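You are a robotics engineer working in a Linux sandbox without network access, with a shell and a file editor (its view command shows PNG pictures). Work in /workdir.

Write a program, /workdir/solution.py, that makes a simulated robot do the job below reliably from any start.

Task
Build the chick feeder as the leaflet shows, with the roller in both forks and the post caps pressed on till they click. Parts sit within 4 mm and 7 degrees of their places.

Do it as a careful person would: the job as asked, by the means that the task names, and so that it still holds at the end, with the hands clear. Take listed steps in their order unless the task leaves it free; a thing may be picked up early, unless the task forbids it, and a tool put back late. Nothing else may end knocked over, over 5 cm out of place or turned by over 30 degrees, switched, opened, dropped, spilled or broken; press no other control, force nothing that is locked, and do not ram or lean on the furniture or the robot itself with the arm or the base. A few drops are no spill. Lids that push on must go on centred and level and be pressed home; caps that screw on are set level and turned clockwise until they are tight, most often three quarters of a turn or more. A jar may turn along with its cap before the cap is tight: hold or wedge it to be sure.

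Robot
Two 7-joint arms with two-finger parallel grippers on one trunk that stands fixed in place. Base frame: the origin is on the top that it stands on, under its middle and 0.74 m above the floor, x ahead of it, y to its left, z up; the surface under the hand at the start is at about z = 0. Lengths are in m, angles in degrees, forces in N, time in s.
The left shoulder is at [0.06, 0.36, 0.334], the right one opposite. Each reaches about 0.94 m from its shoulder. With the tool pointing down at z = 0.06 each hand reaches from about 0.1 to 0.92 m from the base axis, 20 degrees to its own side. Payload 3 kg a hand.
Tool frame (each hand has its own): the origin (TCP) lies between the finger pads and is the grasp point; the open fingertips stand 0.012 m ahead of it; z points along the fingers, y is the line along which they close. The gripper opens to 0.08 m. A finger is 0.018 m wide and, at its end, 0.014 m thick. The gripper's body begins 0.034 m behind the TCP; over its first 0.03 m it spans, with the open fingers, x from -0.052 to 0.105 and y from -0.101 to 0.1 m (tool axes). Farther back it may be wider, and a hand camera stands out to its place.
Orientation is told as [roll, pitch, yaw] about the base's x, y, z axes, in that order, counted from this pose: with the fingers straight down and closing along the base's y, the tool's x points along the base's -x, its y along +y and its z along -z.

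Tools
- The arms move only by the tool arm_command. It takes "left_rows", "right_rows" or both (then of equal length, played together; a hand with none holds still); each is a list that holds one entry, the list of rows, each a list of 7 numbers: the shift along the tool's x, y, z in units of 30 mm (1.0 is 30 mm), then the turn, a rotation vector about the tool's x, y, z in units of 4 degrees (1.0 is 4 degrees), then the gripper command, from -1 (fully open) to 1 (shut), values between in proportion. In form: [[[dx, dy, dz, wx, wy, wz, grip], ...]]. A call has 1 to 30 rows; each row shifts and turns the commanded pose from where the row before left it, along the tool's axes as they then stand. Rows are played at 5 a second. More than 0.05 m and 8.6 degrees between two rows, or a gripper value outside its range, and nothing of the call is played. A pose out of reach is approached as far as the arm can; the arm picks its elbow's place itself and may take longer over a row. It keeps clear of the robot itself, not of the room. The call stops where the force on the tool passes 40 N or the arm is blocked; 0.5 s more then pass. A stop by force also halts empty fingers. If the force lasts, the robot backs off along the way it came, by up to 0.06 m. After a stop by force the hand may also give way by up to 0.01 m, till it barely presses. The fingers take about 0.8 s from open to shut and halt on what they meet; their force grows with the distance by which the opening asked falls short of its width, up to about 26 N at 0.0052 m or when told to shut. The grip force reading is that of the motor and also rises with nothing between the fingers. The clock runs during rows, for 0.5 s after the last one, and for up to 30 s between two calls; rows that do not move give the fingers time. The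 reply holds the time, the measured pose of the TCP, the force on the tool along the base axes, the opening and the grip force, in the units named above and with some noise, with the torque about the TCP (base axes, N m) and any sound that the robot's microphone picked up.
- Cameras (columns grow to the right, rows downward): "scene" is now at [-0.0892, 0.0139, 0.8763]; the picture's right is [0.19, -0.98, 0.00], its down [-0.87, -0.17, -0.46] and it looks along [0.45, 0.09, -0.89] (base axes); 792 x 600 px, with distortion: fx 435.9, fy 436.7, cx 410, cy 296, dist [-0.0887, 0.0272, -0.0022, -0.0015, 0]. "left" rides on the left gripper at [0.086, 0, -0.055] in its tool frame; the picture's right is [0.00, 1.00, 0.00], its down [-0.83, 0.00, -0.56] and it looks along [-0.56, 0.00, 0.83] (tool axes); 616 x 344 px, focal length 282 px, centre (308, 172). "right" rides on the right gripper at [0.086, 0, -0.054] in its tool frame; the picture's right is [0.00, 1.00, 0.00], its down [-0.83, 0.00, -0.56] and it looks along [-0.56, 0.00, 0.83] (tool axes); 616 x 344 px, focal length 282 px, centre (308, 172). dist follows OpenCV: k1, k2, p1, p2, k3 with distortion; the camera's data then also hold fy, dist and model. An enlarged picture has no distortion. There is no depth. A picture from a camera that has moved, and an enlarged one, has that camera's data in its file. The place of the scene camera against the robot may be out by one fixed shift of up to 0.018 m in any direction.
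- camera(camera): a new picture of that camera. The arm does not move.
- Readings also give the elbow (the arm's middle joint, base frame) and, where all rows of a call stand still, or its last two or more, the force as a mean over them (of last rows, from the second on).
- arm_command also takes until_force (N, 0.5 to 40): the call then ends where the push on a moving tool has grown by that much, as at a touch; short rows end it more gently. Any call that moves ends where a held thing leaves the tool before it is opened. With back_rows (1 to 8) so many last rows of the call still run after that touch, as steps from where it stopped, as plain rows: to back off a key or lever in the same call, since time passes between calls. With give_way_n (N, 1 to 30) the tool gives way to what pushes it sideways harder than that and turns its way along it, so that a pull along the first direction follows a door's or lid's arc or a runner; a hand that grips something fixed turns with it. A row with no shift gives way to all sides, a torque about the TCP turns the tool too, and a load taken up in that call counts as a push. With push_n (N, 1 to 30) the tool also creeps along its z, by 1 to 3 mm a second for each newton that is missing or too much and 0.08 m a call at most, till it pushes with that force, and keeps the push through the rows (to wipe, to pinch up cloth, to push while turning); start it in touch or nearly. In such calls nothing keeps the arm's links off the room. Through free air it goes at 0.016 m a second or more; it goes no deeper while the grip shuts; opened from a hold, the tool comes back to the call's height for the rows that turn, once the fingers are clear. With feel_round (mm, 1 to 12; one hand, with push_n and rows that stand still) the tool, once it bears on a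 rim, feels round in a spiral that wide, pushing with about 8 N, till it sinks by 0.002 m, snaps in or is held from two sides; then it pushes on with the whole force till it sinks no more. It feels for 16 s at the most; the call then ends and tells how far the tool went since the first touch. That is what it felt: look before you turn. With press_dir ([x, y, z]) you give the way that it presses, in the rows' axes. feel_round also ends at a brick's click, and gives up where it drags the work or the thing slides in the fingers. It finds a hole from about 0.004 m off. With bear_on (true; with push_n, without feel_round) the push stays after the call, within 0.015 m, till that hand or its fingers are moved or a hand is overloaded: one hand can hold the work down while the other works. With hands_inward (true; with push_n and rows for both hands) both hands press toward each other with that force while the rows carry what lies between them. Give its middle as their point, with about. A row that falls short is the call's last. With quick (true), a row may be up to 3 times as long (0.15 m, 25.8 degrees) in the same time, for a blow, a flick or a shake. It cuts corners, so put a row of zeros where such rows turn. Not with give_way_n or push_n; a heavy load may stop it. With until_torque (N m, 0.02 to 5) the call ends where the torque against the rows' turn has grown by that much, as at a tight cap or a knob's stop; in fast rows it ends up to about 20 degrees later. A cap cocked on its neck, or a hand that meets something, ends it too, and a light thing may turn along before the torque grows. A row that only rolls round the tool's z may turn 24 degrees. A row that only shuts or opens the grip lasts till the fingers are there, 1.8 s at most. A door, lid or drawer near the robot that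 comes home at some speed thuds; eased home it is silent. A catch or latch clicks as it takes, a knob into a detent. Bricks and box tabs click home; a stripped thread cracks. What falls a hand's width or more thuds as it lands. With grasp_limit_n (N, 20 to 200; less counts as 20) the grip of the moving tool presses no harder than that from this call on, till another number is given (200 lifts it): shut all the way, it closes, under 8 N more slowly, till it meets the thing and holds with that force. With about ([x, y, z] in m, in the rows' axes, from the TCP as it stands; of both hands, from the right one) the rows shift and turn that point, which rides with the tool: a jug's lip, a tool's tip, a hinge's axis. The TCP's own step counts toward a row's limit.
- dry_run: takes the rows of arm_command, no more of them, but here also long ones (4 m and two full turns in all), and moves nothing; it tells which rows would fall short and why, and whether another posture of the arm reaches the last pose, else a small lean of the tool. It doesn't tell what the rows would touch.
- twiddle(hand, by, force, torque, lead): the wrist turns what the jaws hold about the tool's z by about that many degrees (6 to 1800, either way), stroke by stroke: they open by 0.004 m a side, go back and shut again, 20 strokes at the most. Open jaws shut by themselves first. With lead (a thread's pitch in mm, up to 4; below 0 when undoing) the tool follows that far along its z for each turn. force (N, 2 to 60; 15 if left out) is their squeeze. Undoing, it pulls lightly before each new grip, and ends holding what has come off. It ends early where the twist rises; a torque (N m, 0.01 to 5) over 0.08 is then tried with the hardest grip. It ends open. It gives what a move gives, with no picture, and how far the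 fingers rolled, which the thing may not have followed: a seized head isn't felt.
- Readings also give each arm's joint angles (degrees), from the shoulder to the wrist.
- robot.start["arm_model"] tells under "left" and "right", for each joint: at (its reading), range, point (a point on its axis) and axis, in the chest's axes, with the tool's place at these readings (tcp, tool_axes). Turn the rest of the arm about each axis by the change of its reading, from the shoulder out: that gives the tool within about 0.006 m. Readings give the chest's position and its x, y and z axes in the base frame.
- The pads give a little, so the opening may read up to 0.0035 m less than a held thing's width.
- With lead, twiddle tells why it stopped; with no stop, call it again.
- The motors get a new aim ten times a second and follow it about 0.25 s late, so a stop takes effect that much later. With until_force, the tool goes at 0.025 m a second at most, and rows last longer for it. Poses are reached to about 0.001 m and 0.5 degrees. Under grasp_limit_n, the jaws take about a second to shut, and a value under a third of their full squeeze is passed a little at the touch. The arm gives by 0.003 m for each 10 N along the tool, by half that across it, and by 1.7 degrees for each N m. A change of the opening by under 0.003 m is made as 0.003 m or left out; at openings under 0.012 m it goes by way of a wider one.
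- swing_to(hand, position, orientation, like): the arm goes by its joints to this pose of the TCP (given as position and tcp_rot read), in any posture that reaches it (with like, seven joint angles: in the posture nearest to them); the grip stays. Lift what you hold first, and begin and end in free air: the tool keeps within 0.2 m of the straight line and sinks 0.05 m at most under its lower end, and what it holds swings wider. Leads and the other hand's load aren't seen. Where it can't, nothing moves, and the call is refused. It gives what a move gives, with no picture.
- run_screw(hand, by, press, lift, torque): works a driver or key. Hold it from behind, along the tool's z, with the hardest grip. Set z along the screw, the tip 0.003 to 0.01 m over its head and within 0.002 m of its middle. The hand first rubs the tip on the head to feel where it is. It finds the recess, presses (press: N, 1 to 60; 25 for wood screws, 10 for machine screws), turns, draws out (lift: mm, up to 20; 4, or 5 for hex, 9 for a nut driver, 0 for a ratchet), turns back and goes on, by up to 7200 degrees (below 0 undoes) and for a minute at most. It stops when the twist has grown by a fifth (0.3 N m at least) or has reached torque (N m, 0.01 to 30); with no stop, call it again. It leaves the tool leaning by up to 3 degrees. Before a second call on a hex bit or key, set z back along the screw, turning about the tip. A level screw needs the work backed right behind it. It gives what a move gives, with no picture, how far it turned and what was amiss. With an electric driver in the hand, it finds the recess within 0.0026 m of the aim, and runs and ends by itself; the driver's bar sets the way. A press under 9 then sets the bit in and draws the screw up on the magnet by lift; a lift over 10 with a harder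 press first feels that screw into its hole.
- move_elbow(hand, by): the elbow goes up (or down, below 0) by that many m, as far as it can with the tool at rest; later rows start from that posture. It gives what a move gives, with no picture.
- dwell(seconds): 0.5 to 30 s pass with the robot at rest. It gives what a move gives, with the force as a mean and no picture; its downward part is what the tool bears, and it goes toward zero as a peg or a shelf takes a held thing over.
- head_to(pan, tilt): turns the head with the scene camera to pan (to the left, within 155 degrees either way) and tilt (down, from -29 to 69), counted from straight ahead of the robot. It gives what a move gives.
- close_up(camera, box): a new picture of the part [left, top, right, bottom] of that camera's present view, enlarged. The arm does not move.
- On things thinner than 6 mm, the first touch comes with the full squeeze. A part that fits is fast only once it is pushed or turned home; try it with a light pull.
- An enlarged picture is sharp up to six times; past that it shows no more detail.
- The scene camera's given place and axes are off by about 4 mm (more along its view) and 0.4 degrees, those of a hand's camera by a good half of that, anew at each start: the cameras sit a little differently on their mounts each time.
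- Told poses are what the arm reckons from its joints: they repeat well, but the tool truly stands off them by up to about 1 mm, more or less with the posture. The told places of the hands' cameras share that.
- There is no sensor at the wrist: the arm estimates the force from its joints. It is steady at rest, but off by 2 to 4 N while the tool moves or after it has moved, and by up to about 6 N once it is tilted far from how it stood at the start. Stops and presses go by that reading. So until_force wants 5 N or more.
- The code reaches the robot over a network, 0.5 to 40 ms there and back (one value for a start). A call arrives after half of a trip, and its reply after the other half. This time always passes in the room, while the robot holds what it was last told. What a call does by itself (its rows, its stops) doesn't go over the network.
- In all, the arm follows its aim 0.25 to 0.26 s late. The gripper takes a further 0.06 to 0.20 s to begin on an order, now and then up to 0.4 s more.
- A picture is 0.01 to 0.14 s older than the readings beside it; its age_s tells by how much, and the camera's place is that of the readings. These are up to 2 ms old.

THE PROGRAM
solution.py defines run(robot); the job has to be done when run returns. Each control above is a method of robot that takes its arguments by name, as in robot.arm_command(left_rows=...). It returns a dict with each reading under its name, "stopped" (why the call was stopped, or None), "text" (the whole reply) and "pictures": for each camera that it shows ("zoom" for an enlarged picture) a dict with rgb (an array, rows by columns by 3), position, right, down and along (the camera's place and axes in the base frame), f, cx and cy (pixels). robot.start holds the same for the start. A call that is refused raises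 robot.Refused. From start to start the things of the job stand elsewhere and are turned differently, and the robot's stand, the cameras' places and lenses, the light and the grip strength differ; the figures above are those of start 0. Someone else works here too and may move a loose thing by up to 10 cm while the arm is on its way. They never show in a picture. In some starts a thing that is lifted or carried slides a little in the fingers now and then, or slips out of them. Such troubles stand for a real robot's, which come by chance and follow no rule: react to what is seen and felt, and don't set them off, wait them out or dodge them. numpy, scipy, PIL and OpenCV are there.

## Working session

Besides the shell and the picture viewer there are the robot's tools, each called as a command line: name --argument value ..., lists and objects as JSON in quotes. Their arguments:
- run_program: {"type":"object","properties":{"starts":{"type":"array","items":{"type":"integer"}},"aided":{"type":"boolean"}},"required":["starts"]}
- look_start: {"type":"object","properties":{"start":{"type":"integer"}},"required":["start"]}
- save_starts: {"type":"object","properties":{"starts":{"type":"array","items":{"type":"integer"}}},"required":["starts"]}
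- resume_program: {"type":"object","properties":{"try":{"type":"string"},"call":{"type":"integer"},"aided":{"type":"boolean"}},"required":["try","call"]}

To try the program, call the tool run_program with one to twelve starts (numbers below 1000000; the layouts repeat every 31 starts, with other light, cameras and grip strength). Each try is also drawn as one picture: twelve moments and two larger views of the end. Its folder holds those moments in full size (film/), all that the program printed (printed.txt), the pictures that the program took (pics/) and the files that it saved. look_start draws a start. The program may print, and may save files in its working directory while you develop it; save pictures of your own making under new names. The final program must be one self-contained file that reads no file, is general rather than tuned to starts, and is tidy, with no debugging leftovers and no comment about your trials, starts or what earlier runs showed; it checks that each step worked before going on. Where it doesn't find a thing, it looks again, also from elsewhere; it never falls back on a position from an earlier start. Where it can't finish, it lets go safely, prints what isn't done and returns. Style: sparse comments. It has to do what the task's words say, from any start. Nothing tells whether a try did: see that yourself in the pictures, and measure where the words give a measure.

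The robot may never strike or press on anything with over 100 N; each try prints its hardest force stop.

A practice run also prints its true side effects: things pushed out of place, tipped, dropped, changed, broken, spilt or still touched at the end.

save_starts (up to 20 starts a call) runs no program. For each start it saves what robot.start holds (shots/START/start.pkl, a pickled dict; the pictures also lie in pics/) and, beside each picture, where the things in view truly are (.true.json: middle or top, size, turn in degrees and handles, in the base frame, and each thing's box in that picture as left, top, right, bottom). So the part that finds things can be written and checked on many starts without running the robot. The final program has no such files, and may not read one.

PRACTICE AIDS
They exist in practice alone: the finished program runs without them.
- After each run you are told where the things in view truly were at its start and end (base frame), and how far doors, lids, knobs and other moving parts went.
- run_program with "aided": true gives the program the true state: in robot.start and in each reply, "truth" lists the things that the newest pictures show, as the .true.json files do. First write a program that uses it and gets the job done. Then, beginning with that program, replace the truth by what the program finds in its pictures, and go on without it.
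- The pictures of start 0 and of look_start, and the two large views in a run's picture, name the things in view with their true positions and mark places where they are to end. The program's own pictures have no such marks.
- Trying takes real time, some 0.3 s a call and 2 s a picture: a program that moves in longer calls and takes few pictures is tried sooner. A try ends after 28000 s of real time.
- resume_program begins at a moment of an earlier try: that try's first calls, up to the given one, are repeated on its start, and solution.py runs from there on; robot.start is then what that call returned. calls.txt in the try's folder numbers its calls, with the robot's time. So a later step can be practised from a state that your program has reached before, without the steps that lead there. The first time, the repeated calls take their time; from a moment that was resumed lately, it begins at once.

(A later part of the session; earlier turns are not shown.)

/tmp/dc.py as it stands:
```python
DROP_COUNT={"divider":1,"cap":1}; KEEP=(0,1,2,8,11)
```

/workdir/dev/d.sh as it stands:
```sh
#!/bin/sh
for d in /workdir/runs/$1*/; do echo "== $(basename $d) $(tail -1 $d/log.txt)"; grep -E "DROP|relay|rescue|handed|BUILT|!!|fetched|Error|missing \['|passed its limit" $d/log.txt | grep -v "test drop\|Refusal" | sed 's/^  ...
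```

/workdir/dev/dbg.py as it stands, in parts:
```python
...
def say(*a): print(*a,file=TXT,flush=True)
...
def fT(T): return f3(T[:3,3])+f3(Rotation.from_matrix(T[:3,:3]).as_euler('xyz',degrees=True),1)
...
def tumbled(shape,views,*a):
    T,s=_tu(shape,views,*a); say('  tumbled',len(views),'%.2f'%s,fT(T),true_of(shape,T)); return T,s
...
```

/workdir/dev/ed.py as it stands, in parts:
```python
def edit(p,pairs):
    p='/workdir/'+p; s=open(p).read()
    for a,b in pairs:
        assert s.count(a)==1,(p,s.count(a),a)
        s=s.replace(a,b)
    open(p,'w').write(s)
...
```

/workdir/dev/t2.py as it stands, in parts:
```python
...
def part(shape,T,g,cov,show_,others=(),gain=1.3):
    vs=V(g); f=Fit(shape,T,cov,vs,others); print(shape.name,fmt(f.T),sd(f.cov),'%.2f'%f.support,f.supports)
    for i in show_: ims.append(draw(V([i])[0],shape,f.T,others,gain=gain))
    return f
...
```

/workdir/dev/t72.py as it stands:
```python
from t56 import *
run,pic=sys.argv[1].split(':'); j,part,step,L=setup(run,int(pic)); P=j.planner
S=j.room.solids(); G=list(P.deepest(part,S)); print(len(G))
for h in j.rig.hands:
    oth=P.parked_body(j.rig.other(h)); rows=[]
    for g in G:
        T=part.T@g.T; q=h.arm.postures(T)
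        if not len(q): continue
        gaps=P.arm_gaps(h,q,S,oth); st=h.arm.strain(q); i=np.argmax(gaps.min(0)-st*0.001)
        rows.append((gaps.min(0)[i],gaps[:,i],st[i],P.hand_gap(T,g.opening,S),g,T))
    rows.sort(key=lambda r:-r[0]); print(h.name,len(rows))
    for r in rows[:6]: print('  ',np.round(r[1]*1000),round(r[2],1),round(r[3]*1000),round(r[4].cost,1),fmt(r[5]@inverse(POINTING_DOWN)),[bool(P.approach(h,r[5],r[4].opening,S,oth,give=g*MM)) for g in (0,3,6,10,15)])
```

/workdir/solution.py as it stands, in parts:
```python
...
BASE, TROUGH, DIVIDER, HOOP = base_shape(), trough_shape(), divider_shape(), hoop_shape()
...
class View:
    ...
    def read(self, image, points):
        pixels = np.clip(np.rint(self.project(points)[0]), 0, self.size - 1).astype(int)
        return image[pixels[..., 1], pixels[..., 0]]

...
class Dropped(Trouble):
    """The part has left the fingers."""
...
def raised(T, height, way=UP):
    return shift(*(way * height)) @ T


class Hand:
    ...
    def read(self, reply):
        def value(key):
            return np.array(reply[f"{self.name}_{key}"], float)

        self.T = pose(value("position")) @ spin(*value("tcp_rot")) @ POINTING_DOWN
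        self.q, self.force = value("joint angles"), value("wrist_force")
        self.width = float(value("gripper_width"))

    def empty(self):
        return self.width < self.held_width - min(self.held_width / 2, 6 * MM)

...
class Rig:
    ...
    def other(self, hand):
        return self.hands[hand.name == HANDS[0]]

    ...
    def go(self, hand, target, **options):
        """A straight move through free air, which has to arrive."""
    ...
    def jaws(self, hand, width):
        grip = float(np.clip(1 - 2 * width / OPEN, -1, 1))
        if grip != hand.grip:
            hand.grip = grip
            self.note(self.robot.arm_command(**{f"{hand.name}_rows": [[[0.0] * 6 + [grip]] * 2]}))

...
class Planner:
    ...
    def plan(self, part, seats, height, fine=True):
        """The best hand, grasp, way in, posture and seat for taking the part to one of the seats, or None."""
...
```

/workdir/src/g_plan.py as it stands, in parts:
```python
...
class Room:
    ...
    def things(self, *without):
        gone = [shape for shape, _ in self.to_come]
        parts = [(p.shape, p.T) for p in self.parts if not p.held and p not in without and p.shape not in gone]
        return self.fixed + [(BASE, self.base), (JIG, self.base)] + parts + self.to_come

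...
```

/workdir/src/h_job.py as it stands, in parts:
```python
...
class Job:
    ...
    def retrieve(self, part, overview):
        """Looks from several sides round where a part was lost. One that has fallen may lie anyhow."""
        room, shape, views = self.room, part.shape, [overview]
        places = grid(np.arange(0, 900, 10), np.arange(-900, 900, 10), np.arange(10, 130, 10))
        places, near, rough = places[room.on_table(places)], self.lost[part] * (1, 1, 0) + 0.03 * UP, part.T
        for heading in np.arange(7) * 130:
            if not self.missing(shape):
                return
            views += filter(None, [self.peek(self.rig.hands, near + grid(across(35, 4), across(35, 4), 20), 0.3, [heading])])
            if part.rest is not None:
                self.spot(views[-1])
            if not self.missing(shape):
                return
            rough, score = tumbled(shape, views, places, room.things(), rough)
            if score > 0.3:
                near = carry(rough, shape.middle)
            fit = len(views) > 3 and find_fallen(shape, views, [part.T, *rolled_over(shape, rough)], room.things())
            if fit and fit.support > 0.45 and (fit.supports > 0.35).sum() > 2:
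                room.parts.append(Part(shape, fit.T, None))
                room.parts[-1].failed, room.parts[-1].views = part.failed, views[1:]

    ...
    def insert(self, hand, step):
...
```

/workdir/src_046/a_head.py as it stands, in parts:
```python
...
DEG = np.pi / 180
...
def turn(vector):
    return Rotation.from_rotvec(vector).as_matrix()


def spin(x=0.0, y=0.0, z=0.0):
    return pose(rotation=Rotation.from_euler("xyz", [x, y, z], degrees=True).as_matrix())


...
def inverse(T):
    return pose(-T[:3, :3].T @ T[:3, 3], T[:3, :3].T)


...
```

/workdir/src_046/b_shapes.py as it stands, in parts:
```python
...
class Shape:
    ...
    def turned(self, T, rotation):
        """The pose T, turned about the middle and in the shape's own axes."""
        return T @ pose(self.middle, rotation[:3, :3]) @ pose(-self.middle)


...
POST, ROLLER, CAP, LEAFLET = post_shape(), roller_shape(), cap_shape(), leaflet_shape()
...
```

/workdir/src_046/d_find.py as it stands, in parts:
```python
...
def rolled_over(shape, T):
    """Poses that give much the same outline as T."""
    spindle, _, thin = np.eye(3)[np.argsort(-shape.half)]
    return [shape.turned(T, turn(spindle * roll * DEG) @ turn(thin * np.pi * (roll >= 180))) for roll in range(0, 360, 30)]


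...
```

View /workdir/dev/m.png

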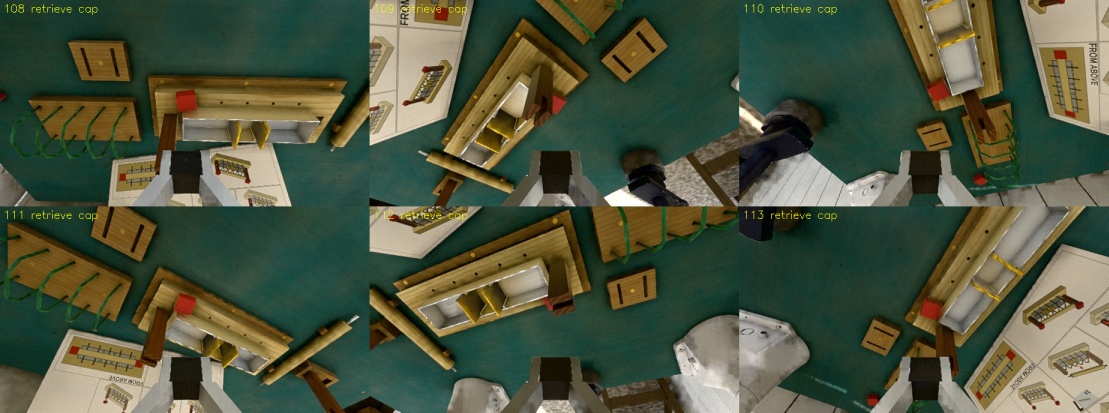

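```bash
cd /workdir && grep -n "def turned" -A4 src/b_shapes.py && python - <<'EOF'
import sys; sys.path.insert(0,'dev')
from ed import *
edit('src/d_find.py',[('''    return [shape.turned(T, turn(spindle * roll * DEG) @ turn(thin * np.pi * (roll >= 180))) for roll in range(0, 360, 30)]
''','''    turns = [turn(spindle * roll * DEG) @ turn(thin * np.pi * (roll >= 180)) for roll in range(0, 360, 30)]
    if shape is CAP:  # so stubby that it may as well lie flat or on a side
        turns += [(inverse(T) @ spin(x=x, z=z * (1 + x / 90)))[:3, :3] for x in (0, 90) for z in range(0, 90, 18)]
    return [shape.turned(T, rotation) for rotation in turns]
''')])
EOF
dev/build.sh dev/dbg.py; cd dev; SH=cap NOPLAN=1 python t52.py 045_start114 045_start113 045_start118 045_start120 045_start133 045_start134 2>&1 | cut -c1-200
```

```text
71:    def turned(self, T, rotation):
72-        """The pose T, turned about the middle and in the shape's own axes."""
73-        return T @ pose(self.middle, rotation[:3, :3]) @ pose(-self.middle)
74-
75-
045_start114 cap ['0.91 4', '0.91 2', '0.91 2'] 0.75 [0.77 0.72 0.77 0.73] err [ 0.  -0.2  0.7] tilt 0/0 4.4s
045_start114 cap ['0.98 7', '0.80 8', '0.78 9'] 0.63 [0.7  0.78 0.5  0.49] err [-0.5 -0.2 -0. ] tilt 1/0 5.6s
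045_start113 cap ['0.91 3', '0.88 3', '0.84 3'] 0.76 [0.8  0.85 0.63 0.75] err [ 0.1  0.2 -0.3] tilt 1/0 6.0s
045_start118 cap ['0.95 12', '0.90 6', '0.90 4'] 0.71 [0.68 0.75 0.63 0.78] err [-0.8 -0.7  1. ] tilt 0/0 6.4s
045_start120 cap ['0.97 18', '0.90 4', '0.90 3'] 0.71 [0.71 0.77 0.62 0.75] err [0.3 0.3 0.4] tilt 0/0 6.6s
045_start133 cap ['0.96 12', '0.93 1', '0.93 2'] 0.72 [0.65 0.73 0.72 0.78] err [0.4 0.2 0. ] tilt 178/180 6.3s
045_start134 cap ['0.96 17', '0.91 2', '0.88 3'] 0.66 [0.67 0.67 0.57 0.7 ] err [-0.4  0.4  0.3] tilt 1/0 6.3s
```

```bash
cd /workdir && python dev/lg.py 045_start120 3 0.6 36 37 38 39 40 41 && cp dev/m.png dev/m1.png && python dev/lg.py 045_start133 3 0.6 38 39 40 41 42 43 && python -c "
import cv2,numpy as np
a=cv2.imread('dev/m1.png');b=cv2.imread('dev/m.png');w=max(a.shape[1],b.shape[1]);p=lambda x:np.pad(x,((0,0),(0,w-x.shape[1]),(0,0)));cv2.imwrite('dev/m.png',np.vstack([p(a),p(b)]))"; grep -E "DROP div|fallen div" runs/045_start133/log.txt | cut -c1-170 | head -8
```

```text
  DROP divider 0.23 [314.2 -153.9 95.8][0.1 -0.0 -90.1]
  fallen divider pic 40 views 4 0.27 [0.08 0.46 0.00 0.00] [252.2 -196.2 32.5][-86.3 -9.3 -89.9] err[1.2 54.1 1.4] tilt 0 cpu 1.8
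  fallen divider pic 41 views 5 0.30 [0.41 0.19 0.00 0.00 0.00] [328.3 79.3 20.7][29.8 -34.2 -108.1] err[-89.0 265.2 16.6] tilt 90 cpu 1.1
  fallen divider pic 42 views 6 0.56 [0.37 0.75 0.00 0.00 0.00 0.00] [420.9 -168.3 30.0][-61.5 -3.1 83.1] err[-12.5 2.0 18.8] tilt 90 cpu 1.2
  fallen divider pic 43 views 7 0.57 [0.38 0.66 0.00 0.00 0.00 0.00 0.00] [309.8 88.7 4.3][-0.4 -28.8 0.5] err[-112.1 256.8 4.7] tilt 90 cpu 1.4
  fallen divider pic 44 views 8 0.57 [0.39 0.67 0.00 0.00 0.00 0.00 0.00 0.00] [296.3 60.7 29.4][-87.9 -29.2 0.4] err[-112.4 257.7 5.4] tilt 90 cpu 1.5
```

View /workdir/dev/m.png

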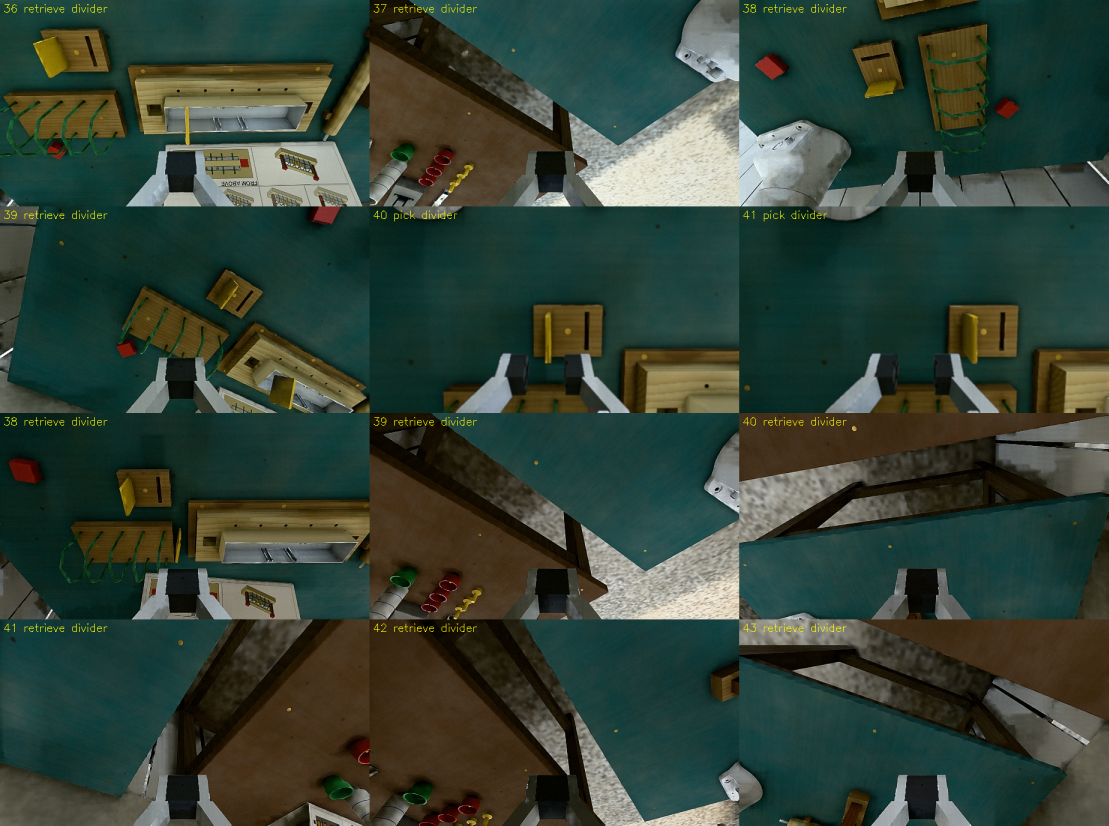

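```bash
cd /workdir && python - <<'EOF'
import sys; sys.path.insert(0,'dev')
from ed import *
edit('src/h_job.py',[('''        for heading in np.arange(7) * 130:
''','''        away = np.linalg.norm(places - near, axis=1)
        for heading, radius in zip(np.arange(7) * 130, np.linspace(0.2, 0.5, 7)):
'''),("tumbled(shape, views, places, room.things(), rough)","tumbled(shape, views, places[away < away.min() + radius], room.things(), rough)")])
EOF
dev/build.sh dev/dbg.py; cd dev; python t56.py 045_start120:39 | cut -c1-200; python t58.py 045_start120:39; python t72.py 045_start120:39; grep -E "fallen div" ../runs/045_start133/log.txt | cut -c1-170 | sed -n 6,14p; grep -E "DROP div|fallen div" ../runs/045_start118/log.txt | cut -c1-170 | head; cat xd.py xs2.py /tmp/dc.py
```

```text
045_start120:39 divider [364.9   8.2  64. ] [48.2 -0.3 90.2] grasps 92 [80, 81] meet [np.float64(1.2), np.float64(1.1), np.float64(0.8), np.float64(1.2)] 
     None None 20.4s
045_start120:39 divider [364.9   8.2  64. ] [48.2 -0.3 90.2] 161 7.5s
   rescue left 1.0 [-0. -0. 48.] [ 0.  48.2 90. ] [230.   0.   0.] [  0.     0.   150.33] 12.3s 6.8s
   plan right 0.4 [ 0.  0. 52.] [  0.  -0. -90.] None 0.2s
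92
left 92
   [129. 249.] 0.2 8 1.1 [376.52   8.07  96.43] [  0.31 -15.     0.12] [True, True, True, True, True]
   [129. 249.] 0.2 8 1.1 [376.52   8.07  96.43] [  -0.31   15.   -179.88] [True, True, True, True, True]
   [128. 282.] 0.1 8 1.1 [400.68   8.15  97.91] [ 0.31 15.    0.28] [True, True, True, True, True]
   [128. 282.] 0.1 8 1.1 [400.68   8.15  97.91] [  -0.31  -15.   -179.72] [True, True, True, True, True]
   [125. 202.] 1.0 4 10.3 [393.23   8.15  92.18] [ -0.42  45.   179.9 ] [True, True, True, True, True]
   [125. 205.] 0.8 4 10.3 [400.68   8.14  98.84] [ -0.42  45.   179.9 ] [True, True, True, True, True]
right 92
   [129. 239.] 0.2 8 1.1 [376.52   8.07  96.43] [  -0.31   15.   -179.88] [True, True, True, True, True]
   [129. 239.] 0.2 8 1.1 [376.52   8.07  96.43] [  0.31 -15.     0.12] [True, True, True, True, True]
   [128. 272.] 0.1 8 1.1 [400.68   8.15  97.91] [  -0.31  -15.   -179.72] [True, True, True, True, True]
   [128. 272.] 0.1 8 1.1 [400.68   8.15  97.91] [ 0.31 15.    0.28] [True, True, True, True, True]
   [125. 203.] 0.6 15 4.6 [376.52   8.07  97.4 ] [  -0.35   30.   -179.97] [True, True, True, True, True]
   [125. 187.] 4.6 4 10.3 [379.81   8.17  80.18] [  0.42 -45.    -0.1 ] [True, True, True, True, True]
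  DROP divider 0.16 [297.1 -10.2 95.8][-0.3 -0.0 -89.4]
  fallen divider pic 39 views 4 0.75 [0.78 0.83 0.66 0.72] [297.8 -10.7 -0.3][1.2 -0.4 -90.0] err[0.2 -0.5 -0.4] tilt 0 cpu 2.5
  DROP divider 0.63 [385.6 101.0 152.7][0.8 1.4 -90.0]
  fallen divider pic 66 views 4 0.29 [0.17 0.31 0.34 0.34] [410.8 102.3 69.1][0.2 -49.4 -0.5] err[4.8 1.4 25.0] tilt 0 cpu 2.3
  fallen divider pic 67 views 5 0.30 [0.26 0.23 0.14 0.49 0.33] [381.2 76.6 20.8][50.3 -12.7 23.1] err[2.2 -46.5 -24.2] tilt 0 cpu 2.5
  fallen divider pic 68 views 6 0.40 [0.45 0.28 0.26 0.41 0.47 0.56] [371.0 45.3 37.7][-160.4 -52.7 -24.8] err[10.8 -56.0 -41.8] tilt 0 cpu 2.7
  fallen divider pic 69 views 7 0.43 [0.39 0.38 0.31 0.61 0.46 0.46 0.43] [385.2 75.3 38.4][-1.5 26.0 89.1] err[0.6 -13.0 1.5] tilt 0 cpu 3.6
  fallen divider pic 70 views 8 0.44 [0.39 0.38 0.31 0.59 0.46 0.45 0.46 0.48] [385.3 75.3 38.3][1.8 -26.0 -90.9] err[0.6 -13.0 1.4] tilt 0 cpu 4.0
  fallen divider pic 89 views 4 0.36 [0.49 0.70 0.20 0.27] [406.1 100.7 39.4][30.1 0.3 -90.3] err[7.5 -0.3 1.5] tilt 0 cpu 2.1
  fallen divider pic 90 views 5 0.29 [0.33 0.24 0.17 0.35 0.36] [376.2 72.9 10.9][41.0 -4.9 22.3] err[-2.3 -46.4 -30.2] tilt 0 cpu 2.2

# drop test: opens the jaws part of the way through a carry
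DROPS={}; RNG=[]
_carry=Job.carry_to
def _c(self,hand,seats,height):
    sh=hand.part.shape; STATE['key']=sum(bool(s.part) for s in self.steps); n=DROPS.get(STATE['key'],0)
    if not RNG: RNG.append(np.random.default_rng(int(abs(self.room.base[0,3])*1e6)))
    if n<DROP_COUNT.get(sh.name,0) and height>0.0401: STATE['drop']=True
    try: return _carry(self,hand,seats,height)
    finally: STATE['drop']=False
Job.carry_to=_c
_sw=Rig.swing
def _s(self,hand,T,q):
    if STATE.get('drop') and hand.part:
        STATE['drop']=False; sh=hand.part.shape; DROPS[STATE['key']]=DROPS.get(STATE['key'],0)+1
        f=RNG[0].uniform(0.1,0.8); q2=hand.q+f*(q-hand.q); _sw(self,hand,hand.arm.place(q2[None])[0][0],q2)
        say('  DROP',sh.name,'%.2f'%f,fT(hand.T@hand.hold)); self.jaws(hand,hand.width+0.006); self.robot.dwell(seconds=1); self.jaws(hand,0)
        raise Dropped('test drop')
    return _sw(self,hand,T,q)
Rig.swing=_s
RESTARTS=5

# short job with one part of most kinds
_complete=Job.complete; GAVE=set()
def _cs(self,step):
    i=self.steps.index(step)
    if i not in KEEP or step.shape in GAVE: return
    try: _complete(self,step)
    except Trouble:
        say('  !! GAVE UP'); GAVE.add(step.shape)
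        if step.shape in (POST,TROUGH): raise
        self.lost={}; self.steps=[s for s in self.steps]; step.shape_=step.shape
        self.room.parts=[p for p in self.room.parts if not (p.shape is step.shape and p.rest is None and not p.built)]
        for h in self.by_load(): self.free(h)
        MISS.add(step.shape)
MISS=set(); _missing=Job.missing
Job.missing=lambda self,shape:0 if shape in MISS else _missing(self,shape)
Job.complete=_cs
Job.look_ahead=lambda self:None
RESTARTS=4
DROP_COUNT={"divider":1,"cap":1}; KEEP=(0,1,2,8,11)
```

View /workdir/dev/m.png

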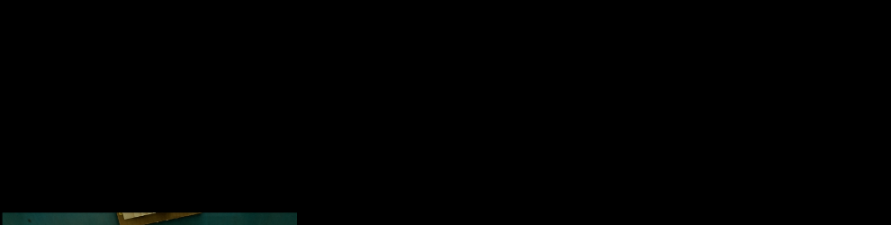

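```bash
cd /workdir && sed -n '/    def pick(self, plan)/,/def hand_over/p' src/h_job.py; cat > dev/xd2.py <<'EOF'

# drop test: opens the jaws part of the way through the lift
DROPS={}; RNG=[]
_grip=Job.grip
def _g(self,plan):
    _grip(self,plan); sh=plan.part.shape; key=sum(bool(s.part) for s in self.steps); hand=plan.hand
    if not RNG: RNG.append(np.random.default_rng(int(abs(self.room.base[0,3])*1e6)))
    if DROPS.get(key,0)<DROP_COUNT.get(sh.name,0) and not self.rig.other(hand).part:
        DROPS[key]=DROPS.get(key,0)+1; h=RNG[0].uniform(0.025,0.095)
        self.rig.go(hand,raised(hand.aim,h,hand.way),step=0.01)
        say('  DROP',sh.name,'%.0f'%(h*1000),fT(hand.T@hand.hold)); self.rig.jaws(hand,0.08 if sh is TROUGH else hand.width+0.005); self.rig.robot.dwell(seconds=1)
        self.rig.go(hand,raised(hand.aim,0.02,hand.way)) if hand.part and not hand.empty() and not setattr(hand,'held_width',0) else None
        hand.held_width=1.0; hand.way_out=raised(hand.aim,0.04,hand.way)
        raise Dropped('test drop')
Job.grip=_g
EOF
echo 'DROP_COUNT={"divider":1,"hoop":1,"post":1}; KEEP=(0,1,2,3,4,8)' > /tmp/dc.py; dev/build.sh dev/dbg.py dev/xd2.py /tmp/dc.py dev/xs2.py; python -c "import ast;ast.parse(open('solution.py').read())"
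```

```text
    def pick(self, plan):
        rig, part, hand = self.rig, plan.part, plan.hand
        self.park(rig.other(hand))
        self.grip(plan)
        hand.homes = [part.T]
        lift = 0.008 if part.shape in (TROUGH, CAP) else 0.03
        if rig.glide(hand, raised(hand.aim, lift), step=0.006):
            hand.part, part.held = None, False
            raise Trouble(f"the {part.shape.name} does not come up")
        rig.go(hand, raised(hand.aim, HOVER - lift, hand.way))
        hand.way_out = None

    def hand_over(self, giver, plan):
```

run_program --starts '[140,137,138,139,135,144]' --aided true

```text
start 140: the program ran to its end; ended at 496 s after 369 calls; force stops 0; side effects: none; picture: runs/047_start140/film.png
truly, at the start (base frame, m): feed trough middle [0.168, -0.089, 0.02], turned 76.0 degrees; wire hoop middle [0.365, -0.299, 0.052], turned -90.0 degrees; wire hoop middle [0.365, -0.343, 0.052], turned -90.0 degrees; wire hoop middle [0.365, -0.387, 0.052], turned -90.0 degrees; wire hoop middle [0.365, -0.431, 0.052], turned -90.0 degrees; wire hoop middle [0.365, -0.475, 0.052], turned -90.0 degrees; trough divider middle [0.23, -0.3, 0.033], turned -90.0 degrees; forked post middle [0.325, 0.33, 0.076], turned -90.0 degrees; trough divider middle [0.23, -0.35, 0.033], turned -90.0 degrees; forked post middle [0.325, 0.255, 0.076], turned -90.0 degrees; guard roller middle [0.086, 0.143, 0.013], turned -27.0 degrees; post cap middle [0.184, -0.254, 0.009], turned 155.0 degrees; leaflet middle [0.604, -0.128, 0.133], turned -99.0 degrees; feeder base middle [0.335, -0.06, 0.019], turned -90.0 degrees
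truly, at the end (base frame, m): feed trough middle [0.335, -0.059, 0.051], turned 90.0 degrees; wire hoop middle [0.336, -0.156, 0.064], turned -90.0 degrees; wire hoop middle [0.335, -0.11, 0.064], turned -90.0 degrees; wire hoop middle [0.365, -0.387, 0.052], turned -90.0 degrees; wire hoop middle [0.365, -0.431, 0.052], turned -90.0 degrees; wire hoop middle [0.365, -0.475, 0.052], turned -90.0 degrees; trough divider middle [0.15, -0.289, 0.003], turned 64.0 degrees; forked post middle [0.325, 0.33, 0.076], turned -90.0 degrees; trough divider middle [0.336, -0.083, 0.063], turned -90.0 degrees; forked post middle [0.335, -0.203, 0.087], turned -90.0 degrees; guard roller middle [0.086, 0.143, 0.013], turned -27.0 degrees; post cap middle [0.185, -0.253, 0.009], turned 154.0 degrees; post cap middle [0.252, -0.495, 0.009], turned -96.0 degrees
Not done: divider, hoop, hoop, hoop, post, roller, cap, cap.

start 137: the program ran to its end; ended at 479 s after 332 calls; force stops 0; side effects: none; picture: runs/047_start137/film.png
truly, at the start (base frame, m): feed trough middle [0.24, -0.21, 0.02], turned -90.0 degrees; wire hoop middle [0.415, -0.449, 0.052], turned -90.0 degrees; wire hoop middle [0.415, -0.493, 0.052], turned -90.0 degrees; wire hoop middle [0.415, -0.537, 0.052], turned -90.0 degrees; wire hoop middle [0.415, -0.581, 0.052], turned -90.0 degrees; wire hoop middle [0.415, -0.625, 0.052], turned -90.0 degrees; trough divider middle [0.28, -0.45, 0.033], turned -90.0 degrees; forked post middle [0.375, 0.18, 0.076], turned -90.0 degrees; trough divider middle [0.28, -0.5, 0.033], turned -90.0 degrees; forked post middle [0.375, 0.105, 0.076], turned -90.0 degrees; guard roller middle [0.127, -0.142, 0.013], turned 87.0 degrees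; leaflet middle [0.608, -0.16, 0.133], turned -77.0 degrees; feeder base middle [0.385, -0.21, 0.019], turned -90.0 degrees
truly, at the end (base frame, m): feed trough middle [0.385, -0.21, 0.051], turned -90.0 degrees; wire hoop middle [0.385, -0.306, 0.064], turned -90.0 degrees; wire hoop middle [0.385, -0.258, 0.064], turned -90.0 degrees; wire hoop middle [0.415, -0.537, 0.052], turned -90.0 degrees; wire hoop middle [0.415, -0.581, 0.052], turned -90.0 degrees; wire hoop middle [0.415, -0.625, 0.052], turned -90.0 degrees; trough divider middle [0.28, -0.45, 0.033], turned -90.0 degrees; forked post middle [0.375, 0.18, 0.076], turned -90.0 degrees; trough divider middle [0.278, -0.5, 0.038], turned -90.0 degrees; forked post middle [0.386, -0.353, 0.087], turned -90.0 degrees; guard roller middle [0.127, -0.142, 0.013], turned 87.0 degrees; post cap middle [0.094, -0.533, 0.009], turned 169.0 degrees; post cap middle [0.167, -0.583, 0.009], turned -105.0 degrees
Not done: divider, divider, hoop, hoop, hoop, post, roller, cap, cap.

start 138: the program ran to its end; ended at 683 s after 484 calls; force stops 0; side effects: none; picture: runs/047_start138/film.png
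truly, at the start (base frame, m): feed trough middle [0.131, -0.134, 0.02], turned 74.0 degrees; wire hoop middle [0.415, -0.049, 0.052], turned -90.0 degrees; wire hoop middle [0.415, -0.093, 0.052], turned -90.0 degrees; wire hoop middle [0.415, -0.137, 0.052], turned -90.0 degrees; wire hoop middle [0.415, -0.181, 0.052], turned -90.0 degrees; wire hoop middle [0.415, -0.225, 0.052], turned -90.0 degrees; trough divider middle [0.28, -0.05, 0.033], turned -90.0 degrees; forked post middle [0.375, 0.58, 0.076], turned -90.0 degrees; trough divider middle [0.28, -0.1, 0.033], turned -90.0 degrees; forked post middle [0.375, 0.505, 0.076], turned -90.0 degrees; guard roller middle [0.253, 0.259, 0.013], turned -99.0 degrees; post cap middle [0.187, 0.047, 0.009], turned -146.0 degrees; post cap middle [0.253, -0.258, 0.009], turned -18.0 degrees; leaflet middle [0.625, 0.213, 0.133], turned -77.0 degrees; feeder base middle [0.385, 0.19, 0.019], turned -90.0 degrees
truly, at the end (base frame, m): feed trough middle [0.385, 0.19, 0.051], turned 90.0 degrees; wire hoop middle [0.385, 0.096, 0.064], turned -90.0 degrees; wire hoop middle [0.385, 0.142, 0.064], turned -90.0 degrees; wire hoop middle [0.415, -0.139, 0.052], turned -90.0 degrees; wire hoop middle [0.415, -0.181, 0.052], turned -90.0 degrees; wire hoop middle [0.415, -0.225, 0.052], turned -90.0 degrees; trough divider middle [0.385, 0.167, 0.063], turned -90.0 degrees; forked post middle [0.385, 0.047, 0.087], turned -90.0 degrees; trough divider middle [0.385, 0.214, 0.063], turned 90.0 degrees; forked post middle [0.375, 0.505, 0.076], turned -90.0 degrees; guard roller middle [0.253, 0.259, 0.013], turned -99.0 degrees; post cap middle [0.187, 0.047, 0.009], turned -146.0 degrees; post cap middle [0.253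, -0.258, 0.009], turned -18.0 degrees
Not done: hoop, hoop, hoop, post, roller, cap, cap.

start 139: the program ran to its end; ended at 544 s after 402 calls; force stops 0; side effects: none; picture: runs/047_start139/film.png
truly, at the start (base frame, m): feed trough middle [0.146, -0.172, 0.02], turned 29.0 degrees; wire hoop middle [0.415, -0.35, 0.052], turned -90.0 degrees; wire hoop middle [0.415, -0.394, 0.052], turned -90.0 degrees; wire hoop middle [0.415, -0.438, 0.052], turned -90.0 degrees; wire hoop middle [0.415, -0.482, 0.052], turned -90.0 degrees; wire hoop middle [0.415, -0.526, 0.052], turned -90.0 degrees; trough divider middle [0.28, -0.35, 0.033], turned -90.0 degrees; forked post middle [0.375, 0.28, 0.076], turned -90.0 degrees; trough divider middle [0.28, -0.4, 0.033], turned -90.0 degrees; forked post middle [0.375, 0.205, 0.076], turned -90.0 degrees; guard roller middle [0.172, 0.158, 0.013], turned -102.0 degrees; post cap middle [0.479, -0.591, 0.009], turned -51.0 degrees; post cap middle [0.604, -0.416, 0.009], turned 118.0 degrees; leaflet middle [0.67, -0.135, 0.133], turned -86.0 degrees; feeder base middle [0.385, -0.11, 0.019], turned -90.0 degrees
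truly, at the end (base frame, m): feed trough middle [0.385, -0.11, 0.051], turned 90.0 degrees; wire hoop middle [0.415, -0.35, 0.052], turned -90.0 degrees; wire hoop middle [0.386, -0.205, 0.064], turned -90.0 degrees; wire hoop middle [0.385, -0.157, 0.064], turned -90.0 degrees; wire hoop middle [0.415, -0.482, 0.052], turned -90.0 degrees; wire hoop middle [0.415, -0.526, 0.052], turned -90.0 degrees; trough divider middle [0.28, -0.35, 0.033], turned -90.0 degrees; forked post middle [0.375, 0.28, 0.076], turned -90.0 degrees; trough divider middle [0.385, -0.135, 0.063], turned -90.0 degrees; forked post middle [0.385, -0.253, 0.087], turned -90.0 degrees; guard roller middle [0.172, 0.158, 0.013], turned -102.0 degrees; post cap middle [0.479, -0.591, 0.009], turned -51.0 degrees; post cap middle [0.604, -0.416, 0.009], turned 118.0 degrees
Not done: divider, hoop, hoop, hoop, post, roller, cap, cap.

start 135: the program ran to its end; ended at 617 s after 459 calls; force stops 0; side effects: none; picture: runs/047_start135/film.png
truly, at the start (base frame, m): feed trough middle [0.175, 0.051, 0.02], turned -118.0 degrees; wire hoop middle [0.415, -0.249, 0.052], turned -90.0 degrees; wire hoop middle [0.415, -0.293, 0.052], turned -90.0 degrees; wire hoop middle [0.415, -0.337, 0.052], turned -90.0 degrees; wire hoop middle [0.415, -0.381, 0.052], turned -90.0 degrees; wire hoop middle [0.415, -0.425, 0.052], turned -90.0 degrees; trough divider middle [0.28, -0.25, 0.033], turned -90.0 degrees; forked post middle [0.375, 0.38, 0.076], turned -90.0 degrees; trough divider middle [0.28, -0.3, 0.033], turned -90.0 degrees; forked post middle [0.375, 0.305, 0.076], turned -90.0 degrees; guard roller middle [0.34, 0.235, 0.017], turned 0.0 degrees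; post cap middle [0.161, -0.245, 0.009], turned -11.0 degrees; post cap middle [0.525, -0.137, 0.009], turned -32.0 degrees; leaflet middle [0.686, 0.025, 0.133], turned -87.0 degrees; feeder base middle [0.385, -0.01, 0.019], turned -90.0 degrees
truly, at the end (base frame, m): feed trough middle [0.384, -0.009, 0.051], turned -90.0 degrees; wire hoop middle [0.385, -0.107, 0.064], turned -90.0 degrees; wire hoop middle [0.385, -0.056, 0.064], turned -90.0 degrees; wire hoop middle [0.415, -0.337, 0.052], turned -90.0 degrees; wire hoop middle [0.415, -0.381, 0.052], turned -90.0 degrees; wire hoop middle [0.415, -0.425, 0.052], turned -90.0 degrees; trough divider middle [0.384, -0.033, 0.063], turned -90.0 degrees; forked post middle [0.375, 0.38, 0.076], turned -90.0 degrees; trough divider middle [0.384, 0.015, 0.063], turned 90.0 degrees; forked post middle [0.385, -0.153, 0.087], turned -90.0 degrees; guard roller middle [0.34, 0.235, 0.017], turned 0.0 degrees; post cap middle [0.161, -0.245, 0.009], turned -11.0 degrees; post cap middle [0.525, -0.137, 0.009], turned -32.0 degrees
Not done: hoop, hoop, hoop, post, roller, cap, cap.

start 144: the program ran to its end; ended at 698 s after 487 calls; force stops 1, the hardest at 40 N; side effects: none; picture: runs/047_start144/film.png
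truly, at the start (base frame, m): feed trough middle [0.134, 0.087, 0.02], turned 104.0 degrees; wire hoop middle [0.415, -0.149, 0.052], turned -90.0 degrees; wire hoop middle [0.415, -0.193, 0.052], turned -90.0 degrees; wire hoop middle [0.415, -0.237, 0.052], turned -90.0 degrees; wire hoop middle [0.415, -0.281, 0.052], turned -90.0 degrees; wire hoop middle [0.415, -0.325, 0.052], turned -90.0 degrees; trough divider middle [0.28, -0.15, 0.033], turned -90.0 degrees; forked post middle [0.375, 0.48, 0.076], turned -90.0 degrees; trough divider middle [0.28, -0.2, 0.033], turned -90.0 degrees; forked post middle [0.375, 0.405, 0.076], turned -90.0 degrees; guard roller middle [0.34, 0.335, 0.017], turned 0.0 degrees; post cap middle [0.236, -0.021, 0.009], turned 57.0 degrees; post cap middle [0.31, -0.278, 0.009], turned 20.0 degrees; leaflet middle [0.615, 0.076, 0.133], turned -99.0 degrees; feeder base middle [0.385, 0.09, 0.019], turned -90.0 degrees
truly, at the end (base frame, m): feed trough middle [0.384, 0.09, 0.051], turned 90.0 degrees; wire hoop middle [0.385, 0.043, 0.064], turned -90.0 degrees; wire hoop middle [0.385, -0.008, 0.064], turned -90.0 degrees; wire hoop middle [0.415, -0.237, 0.052], turned -90.0 degrees; wire hoop middle [0.415, -0.281, 0.052], turned -90.0 degrees; wire hoop middle [0.415, -0.325, 0.052], turned -90.0 degrees; trough divider middle [0.384, 0.067, 0.063], turned -90.0 degrees; forked post middle [0.385, -0.053, 0.087], turned -90.0 degrees; trough divider middle [0.384, 0.115, 0.063], turned 90.0 degrees; forked post middle [0.375, 0.405, 0.076], turned -90.0 degrees; guard roller middle [0.34, 0.335, 0.017], turned 0.0 degrees; post cap middle [0.236, -0.021, 0.009], turned 57.0 degrees; post cap middle [0.308, -0.284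, 0.009], turned 35.0 degrees
Not done: hoop, hoop, hoop, post, roller, cap, cap.
```

```bash
cd /workdir && W=1100 dev/d.sh 047
```

```text
== 047_start135 END t=617 calls 459 real 606 cpu 118
+trough|DROP divider|+divider|DROP divider|relay None |rescue 3.9 |fetched True|+divider|DROP hoop|+hoop|DROP hoop|+hoop|DROP post|+post|

== 047_start137 END t=480 calls 332 real 466 cpu 99
+trough|DROP divider|3 Moved the divider has been moved|GAVE UP|+hoop|DROP hoop|+hoop|DROP post|+post|

== 047_start138 END t=683 calls 484 real 657 cpu 128
+trough|DROP divider|+divider|DROP divider|relay 5.8 |handed over [4.4] |+divider|DROP hoop|relay None |rescue None None |fetched False|+hoop|relay 4.9 |DROP hoop|relay 5.2 |Moved the hoop has been moved|Blocked the hoop cannot be brought to its place|relay 3.4 |handed over [3.6] |+hoop|DROP post|+post|

== 047_start139 END t=544 calls 402 real 566 cpu 116
Dropped the trough slipped out of the fingers|+trough|relay None |DROP divider|+divider|relay None |fetched False|no divider was found that can be taken|relay None |fetched False|no divider was found that can be taken|relay None |fetched False|no divider was found that can be taken|relay None |fetched False|no divider was found that can be taken|GAVE UP|DROP hoop|+hoop|DROP hoop|+hoop|DROP post|+post|

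== 047_start140 END t=496 calls 369 real 529 cpu 115
+trough|DROP divider|relay None |rescue None None |fetched False|+divider|relay None |rescue None None |fetched False|no divider was found that can be taken|relay None |rescue None None |fetched False|no divider was found that can be taken|relay None |rescue None None |fetched False|no divider was found that can be taken|relay None |rescue None None |fetched False|no divider was found that can be taken|GAVE UP|DROP hoop|+hoop|DROP hoop|+hoop|DROP post|+post|

== 047_start144 END t=698 calls 487 real 672 cpu 163
+trough|DROP divider|+divider|DROP divider|relay None |rescue 7.8 |#183 t=265 arm_c l {} [270.6 -219.7 28.6] F [-0.7, -0.9, 1.6|the divider was not gripped well|relay None |rescue 5.6 |fetched True|relay 6.2 |handed over [4.5] |+divider|DROP hoop|+hoop|DROP hoop|+hoop|DROP post|+post|
```

```bash
cd /workdir && awk '/DROP divider/{f=1} f' runs/047_start137/log.txt | cut -c1-220 | head -24; echo; awk '/Dropped the trough/{f=1} f' runs/047_start139/log.txt | grep -v "swing\|measure\|lower\|enter\|arm_c" | cut -c1-260 | head -40
```

```text
  DROP divider 40 [279.6 -500.0 42.6][0.2 0.2 -89.9]
  !! Dropped test drop
  RETRIEVE divider pic 38 [279.6 -499.8 2.9][0.2 0.1 -89.9] None
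  tumbled 2 0.59 [267.0 -497.3 70.9][-160.0 -3.2 -93.1] err[-1.2 0.6 5.7] tilt 16
  tumbled 3 0.71 [267.6 -498.4 67.1][-157.7 -0.1 -92.7] err[0.6 1.0 2.2] tilt 16
  tumbled 4 0.75 [268.0 -499.1 68.0][-160.5 -0.0 -91.1] err[-0.3 0.7 2.6] tilt 16
  fallen divider pic 40 views 4 0.51 [0.59 0.48 0.49 0.51] [286.0 -499.4 9.8][16.5 -0.7 -90.5] err[-0.3 1.0 -0.4] tilt 16 cpu 1.5
  REVIEWED t=187 pic 41 [('divider', '[279 -448 4]'), ('post', '[374 181 3]'), ('post', '[375 106 3]'), ('roller', '[126 -142 15]'), ('cap', '[167 -582 0]'), ('cap', '[94 -531 0]'), ('divider', '[286 -499 10]')] missing 
#110 t=187 PICK divider right cost 11.4 tool [0.0 0.0 53.9][0.0 -15.0 -90.0] part [286.0 -499.4 9.8][16.5 -0.7 -90.5]
  !! Moved the divider has been moved
  RETRIEVE divider pic 49 [286.0 -499.4 9.8][16.5 -0.7 -90.5] None
  tumbled 2 0.59 [285.6 -500.7 16.8][18.8 -2.9 -92.6] err[-1.7 1.2 6.2] tilt 16
  tumbled 3 0.71 [290.3 -499.0 14.2][23.8 1.6 -92.1] err[0.6 0.6 2.7] tilt 16
  tumbled 4 0.75 [287.2 -500.4 12.8][18.0 -0.8 -93.3] err[0.3 0.5 2.4] tilt 16
  fallen divider pic 51 views 4 0.56 [0.56 0.63 0.52 0.54] [285.9 -499.0 9.3][16.0 -0.1 -90.3] err[-0.1 1.1 -0.8] tilt 16 cpu 1.1
  REVIEWED t=232 pic 52 [('divider', '[279 -448 4]'), ('post', '[374 181 3]'), ('post', '[375 106 3]'), ('roller', '[126 -142 15]'), ('cap', '[167 -582 0]'), ('cap', '[94 -531 0]'), ('divider', '[286 -499 9]')] missing [
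#133 t=232 PICK divider right cost 15.0 tool [0.0 0.0 53.9][0.0 -15.0 -90.0] part [285.9 -499.0 9.3][16.0 -0.1 -90.3]
  !! Moved the divider has been moved
  RETRIEVE divider pic 60 [285.9 -499.0 9.3][16.0 -0.1 -90.3] None
  tumbled 2 0.59 [285.6 -501.6 16.5][19.5 -3.1 -93.5] err[-2.0 0.5 5.8] tilt 16
  tumbled 3 0.71 [288.9 -499.6 13.7][23.1 0.9 -92.2] err[-0.5 0.4 2.4] tilt 16
  tumbled 4 0.76 [287.4 -500.2 12.8][19.3 -0.4 -91.6] err[-0.2 0.3 2.2] tilt 16
  fallen divider pic 62 views 4 0.56 [0.51 0.63 0.59 0.49] [286.1 -498.9 9.2][16.2 -0.0 -90.1] err[0.1 1.1 -0.9] tilt 16 cpu 1.1
  REVIEWED t=271 pic 63 [('divider', '[279 -448 4]'), ('post', '[374 181 3]'), ('post', '[375 106 3]'), ('roller', '[126 -142 15]'), ('cap', '[167 -582 0]'), ('cap', '[94 -531 0]'), ('divider', '[286 -499 9]')] missing [

  !! Dropped the trough slipped out of the fingers
  RETRIEVE trough pic 26 [146.3 -172.7 -0.7][-0.1 -0.1 29.6] None
  tumbled 2 0.96 [146.7 -167.4 -2.9][4.2 0.3 31.4] err[0.6 -0.6 -2.9] tilt 0
  tumbled 3 0.92 [148.1 -169.6 -1.6][-0.5 -0.2 31.9] err[0.9 -1.5 -1.6] tilt 0
  tumbled 4 0.90 [148.2 -169.7 -1.4][-0.6 -0.3 31.9] err[1.0 -1.5 -1.4] tilt 0
  fallen trough pic 28 views 4 0.55 [0.56 0.44 0.63 0.58] [148.0 -169.1 -0.3][-0.5 -0.2 31.7] err[0.9 -1.0 -0.3] tilt 0 cpu 3.1
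  REVIEWED t=146 pic 29 [('divider', '[280 -399 4]'), ('post', '[374 280 3]'), ('post', '[375 204 3]'), ('roller', '[171 157 15]'), ('cap', '[606 -416 0]'), ('cap', '[480 -590 0]'), ('divider', '[236 -778 4]'), ('trough', '[148 -169 0]')] missing []
#72 t=146 PICK trough left cost 3.5 tool [0.0 0.0 26.0][0.0 -0.0 180.0] part [147.9 -169.0 0.0][0.0 0.0 31.7]
  sight pic 29 0.73 0.59 [-0.17 0.45 -0.51][0.04 -0.11 -0.02] err[0.6 -0.6 -0.5] tilt 0
  sight pic 30 0.83 0.60 [-0.09 0.11 -0.01][-0.01 0.05 0.01] err[0.6 -0.4 -0.5] tilt 0
  sight pic 31 0.79 0.77 [-0.23 0.03 -0.15][-0.07 0.15 0.02] err[0.4 -0.4 -0.7] tilt 0
  held [55.8] hold vs nominal [-0.51 -0.01 0.27][0.01 -0.10 -0.02]
  BUILT trough 0.75 [0.03 -0.56 -0.23][-0.13 0.13 -0.21] err[0.6 -0.9 -0.3] tilt 0
  relay None cpu 0.0
#101 t=187 PICK divider left cost 1.6 tool [0.0 0.0 52.0][0.0 -0.0 -90.0] part [279.7 -399.3 4.0][0.0 0.0 89.7]
  sight pic 39 0.82 0.84 [-0.27 -0.66 -0.03][-0.05 0.01 0.64] err[-0.6 0.1 -0.0] tilt 0
  sight pic 40 0.75 0.78 [0.86 0.09 -0.66][-0.06 -0.05 -0.00] err[0.3 0.2 -0.7] tilt 0
  sight pic 41 0.74 0.77 [0.32 -0.22 -0.45][0.04 -0.07 0.08] err[0.5 -0.0 -1.1] tilt 0
  sight pic 42 0.75 0.77 [-0.02 0.01 -0.05][0.00 -0.03 -0.18] err[0.5 -0.0 -1.2] tilt 0
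  DROP divider 87 [280.9 -399.8 89.5][-0.1 0.1 90.3]
  !! Dropped test drop
  RETRIEVE divider pic 50 [280.6 -400.1 2.8][-0.1 0.1 90.3] None
  tumbled 2 0.94 [309.9 -350.7 39.0][99.9 -1.4 -89.7] err[1.3 -1.0 1.0] tilt 0
  tumbled 3 0.89 [309.4 -351.0 40.1][100.2 2.8 -91.5] err[0.9 -0.0 2.0] tilt 0
  tumbled 4 0.80 [309.4 -349.3 37.7][98.1 0.6 -90.4] err[0.7 0.9 0.6] tilt 0
  fallen divider pic 52 views 4 0.62 [0.62 0.60 0.56 0.67] [279.5 -400.5 3.5][1.8 0.5 90.5] err[0.4 -0.3 -0.6] tilt 0 cpu 1.2
  REVIEWED t=242 pic 53 [('post', '[374 280 3]'), ('post', '[375 204 3]'), ('roller', '[171 157 15]'), ('cap', '[606 -416 0]'), ('cap', '[480 -590 0]'), ('divider', '[236 -778 4]'), ('divider', '[280 -401 3]')] missing []
#141 t=242 PICK divider left cost 4.6 tool [0.0 0.0 52.0][0.0 -0.0 -90.0] part [279.5 -400.5 3.5][1.8 0.5 90.5]
  sight pic 53 0.76 0.65 [-1.16 0.05 -0.14][-0.27 0.97 -0.16] err[-0.2 -0.1 -0.7] tilt 0
  sight pic 54 0.71 0.63 [2.59 0.00 -0.53][-0.04 -3.55 0.01] err[0.6 -0.1 -1.2] tilt 0
  sight pic 55 0.72 0.66 [0.03 0.18 0.17][0.17 -0.09 -0.05] err[0.5 -0.0 -1.0] tilt 0
  sight pic 56 0.78 0.78 [-0.06 0.39 0.05][0.29 0.03 0.14] err[0.5 0.2 -1.0] tilt 0
  held [4.3] hold vs nominal [-0.60 0.07 -0.39][-0.07 -0.17 -0.26]
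  BUILT divider 0.74 [0.26 0.38 0.18][-0.12 -0.09 0.15] err[-0.0 0.9 -0.3] tilt 0
  relay None cpu 0.0
FETCH divider [235.8 -777.6 4.0][0.0 0.0 -96.1]
  fetched False [235.8 -777.6 4.0][0.0 0.0 -96.1]
  !! Trouble no divider was found that can be taken
  REVIEWED t=282 pic 71 [('post', '[374 280 3]'), ('post', '[375 204 3]'), ('roller', '[171 157 15]'), ('cap', '[606 -416 0]'), ('cap', '[480 -590 0]'), ('divider', '[236 -778 4]')] missing []
  relay None cpu 0.0
```

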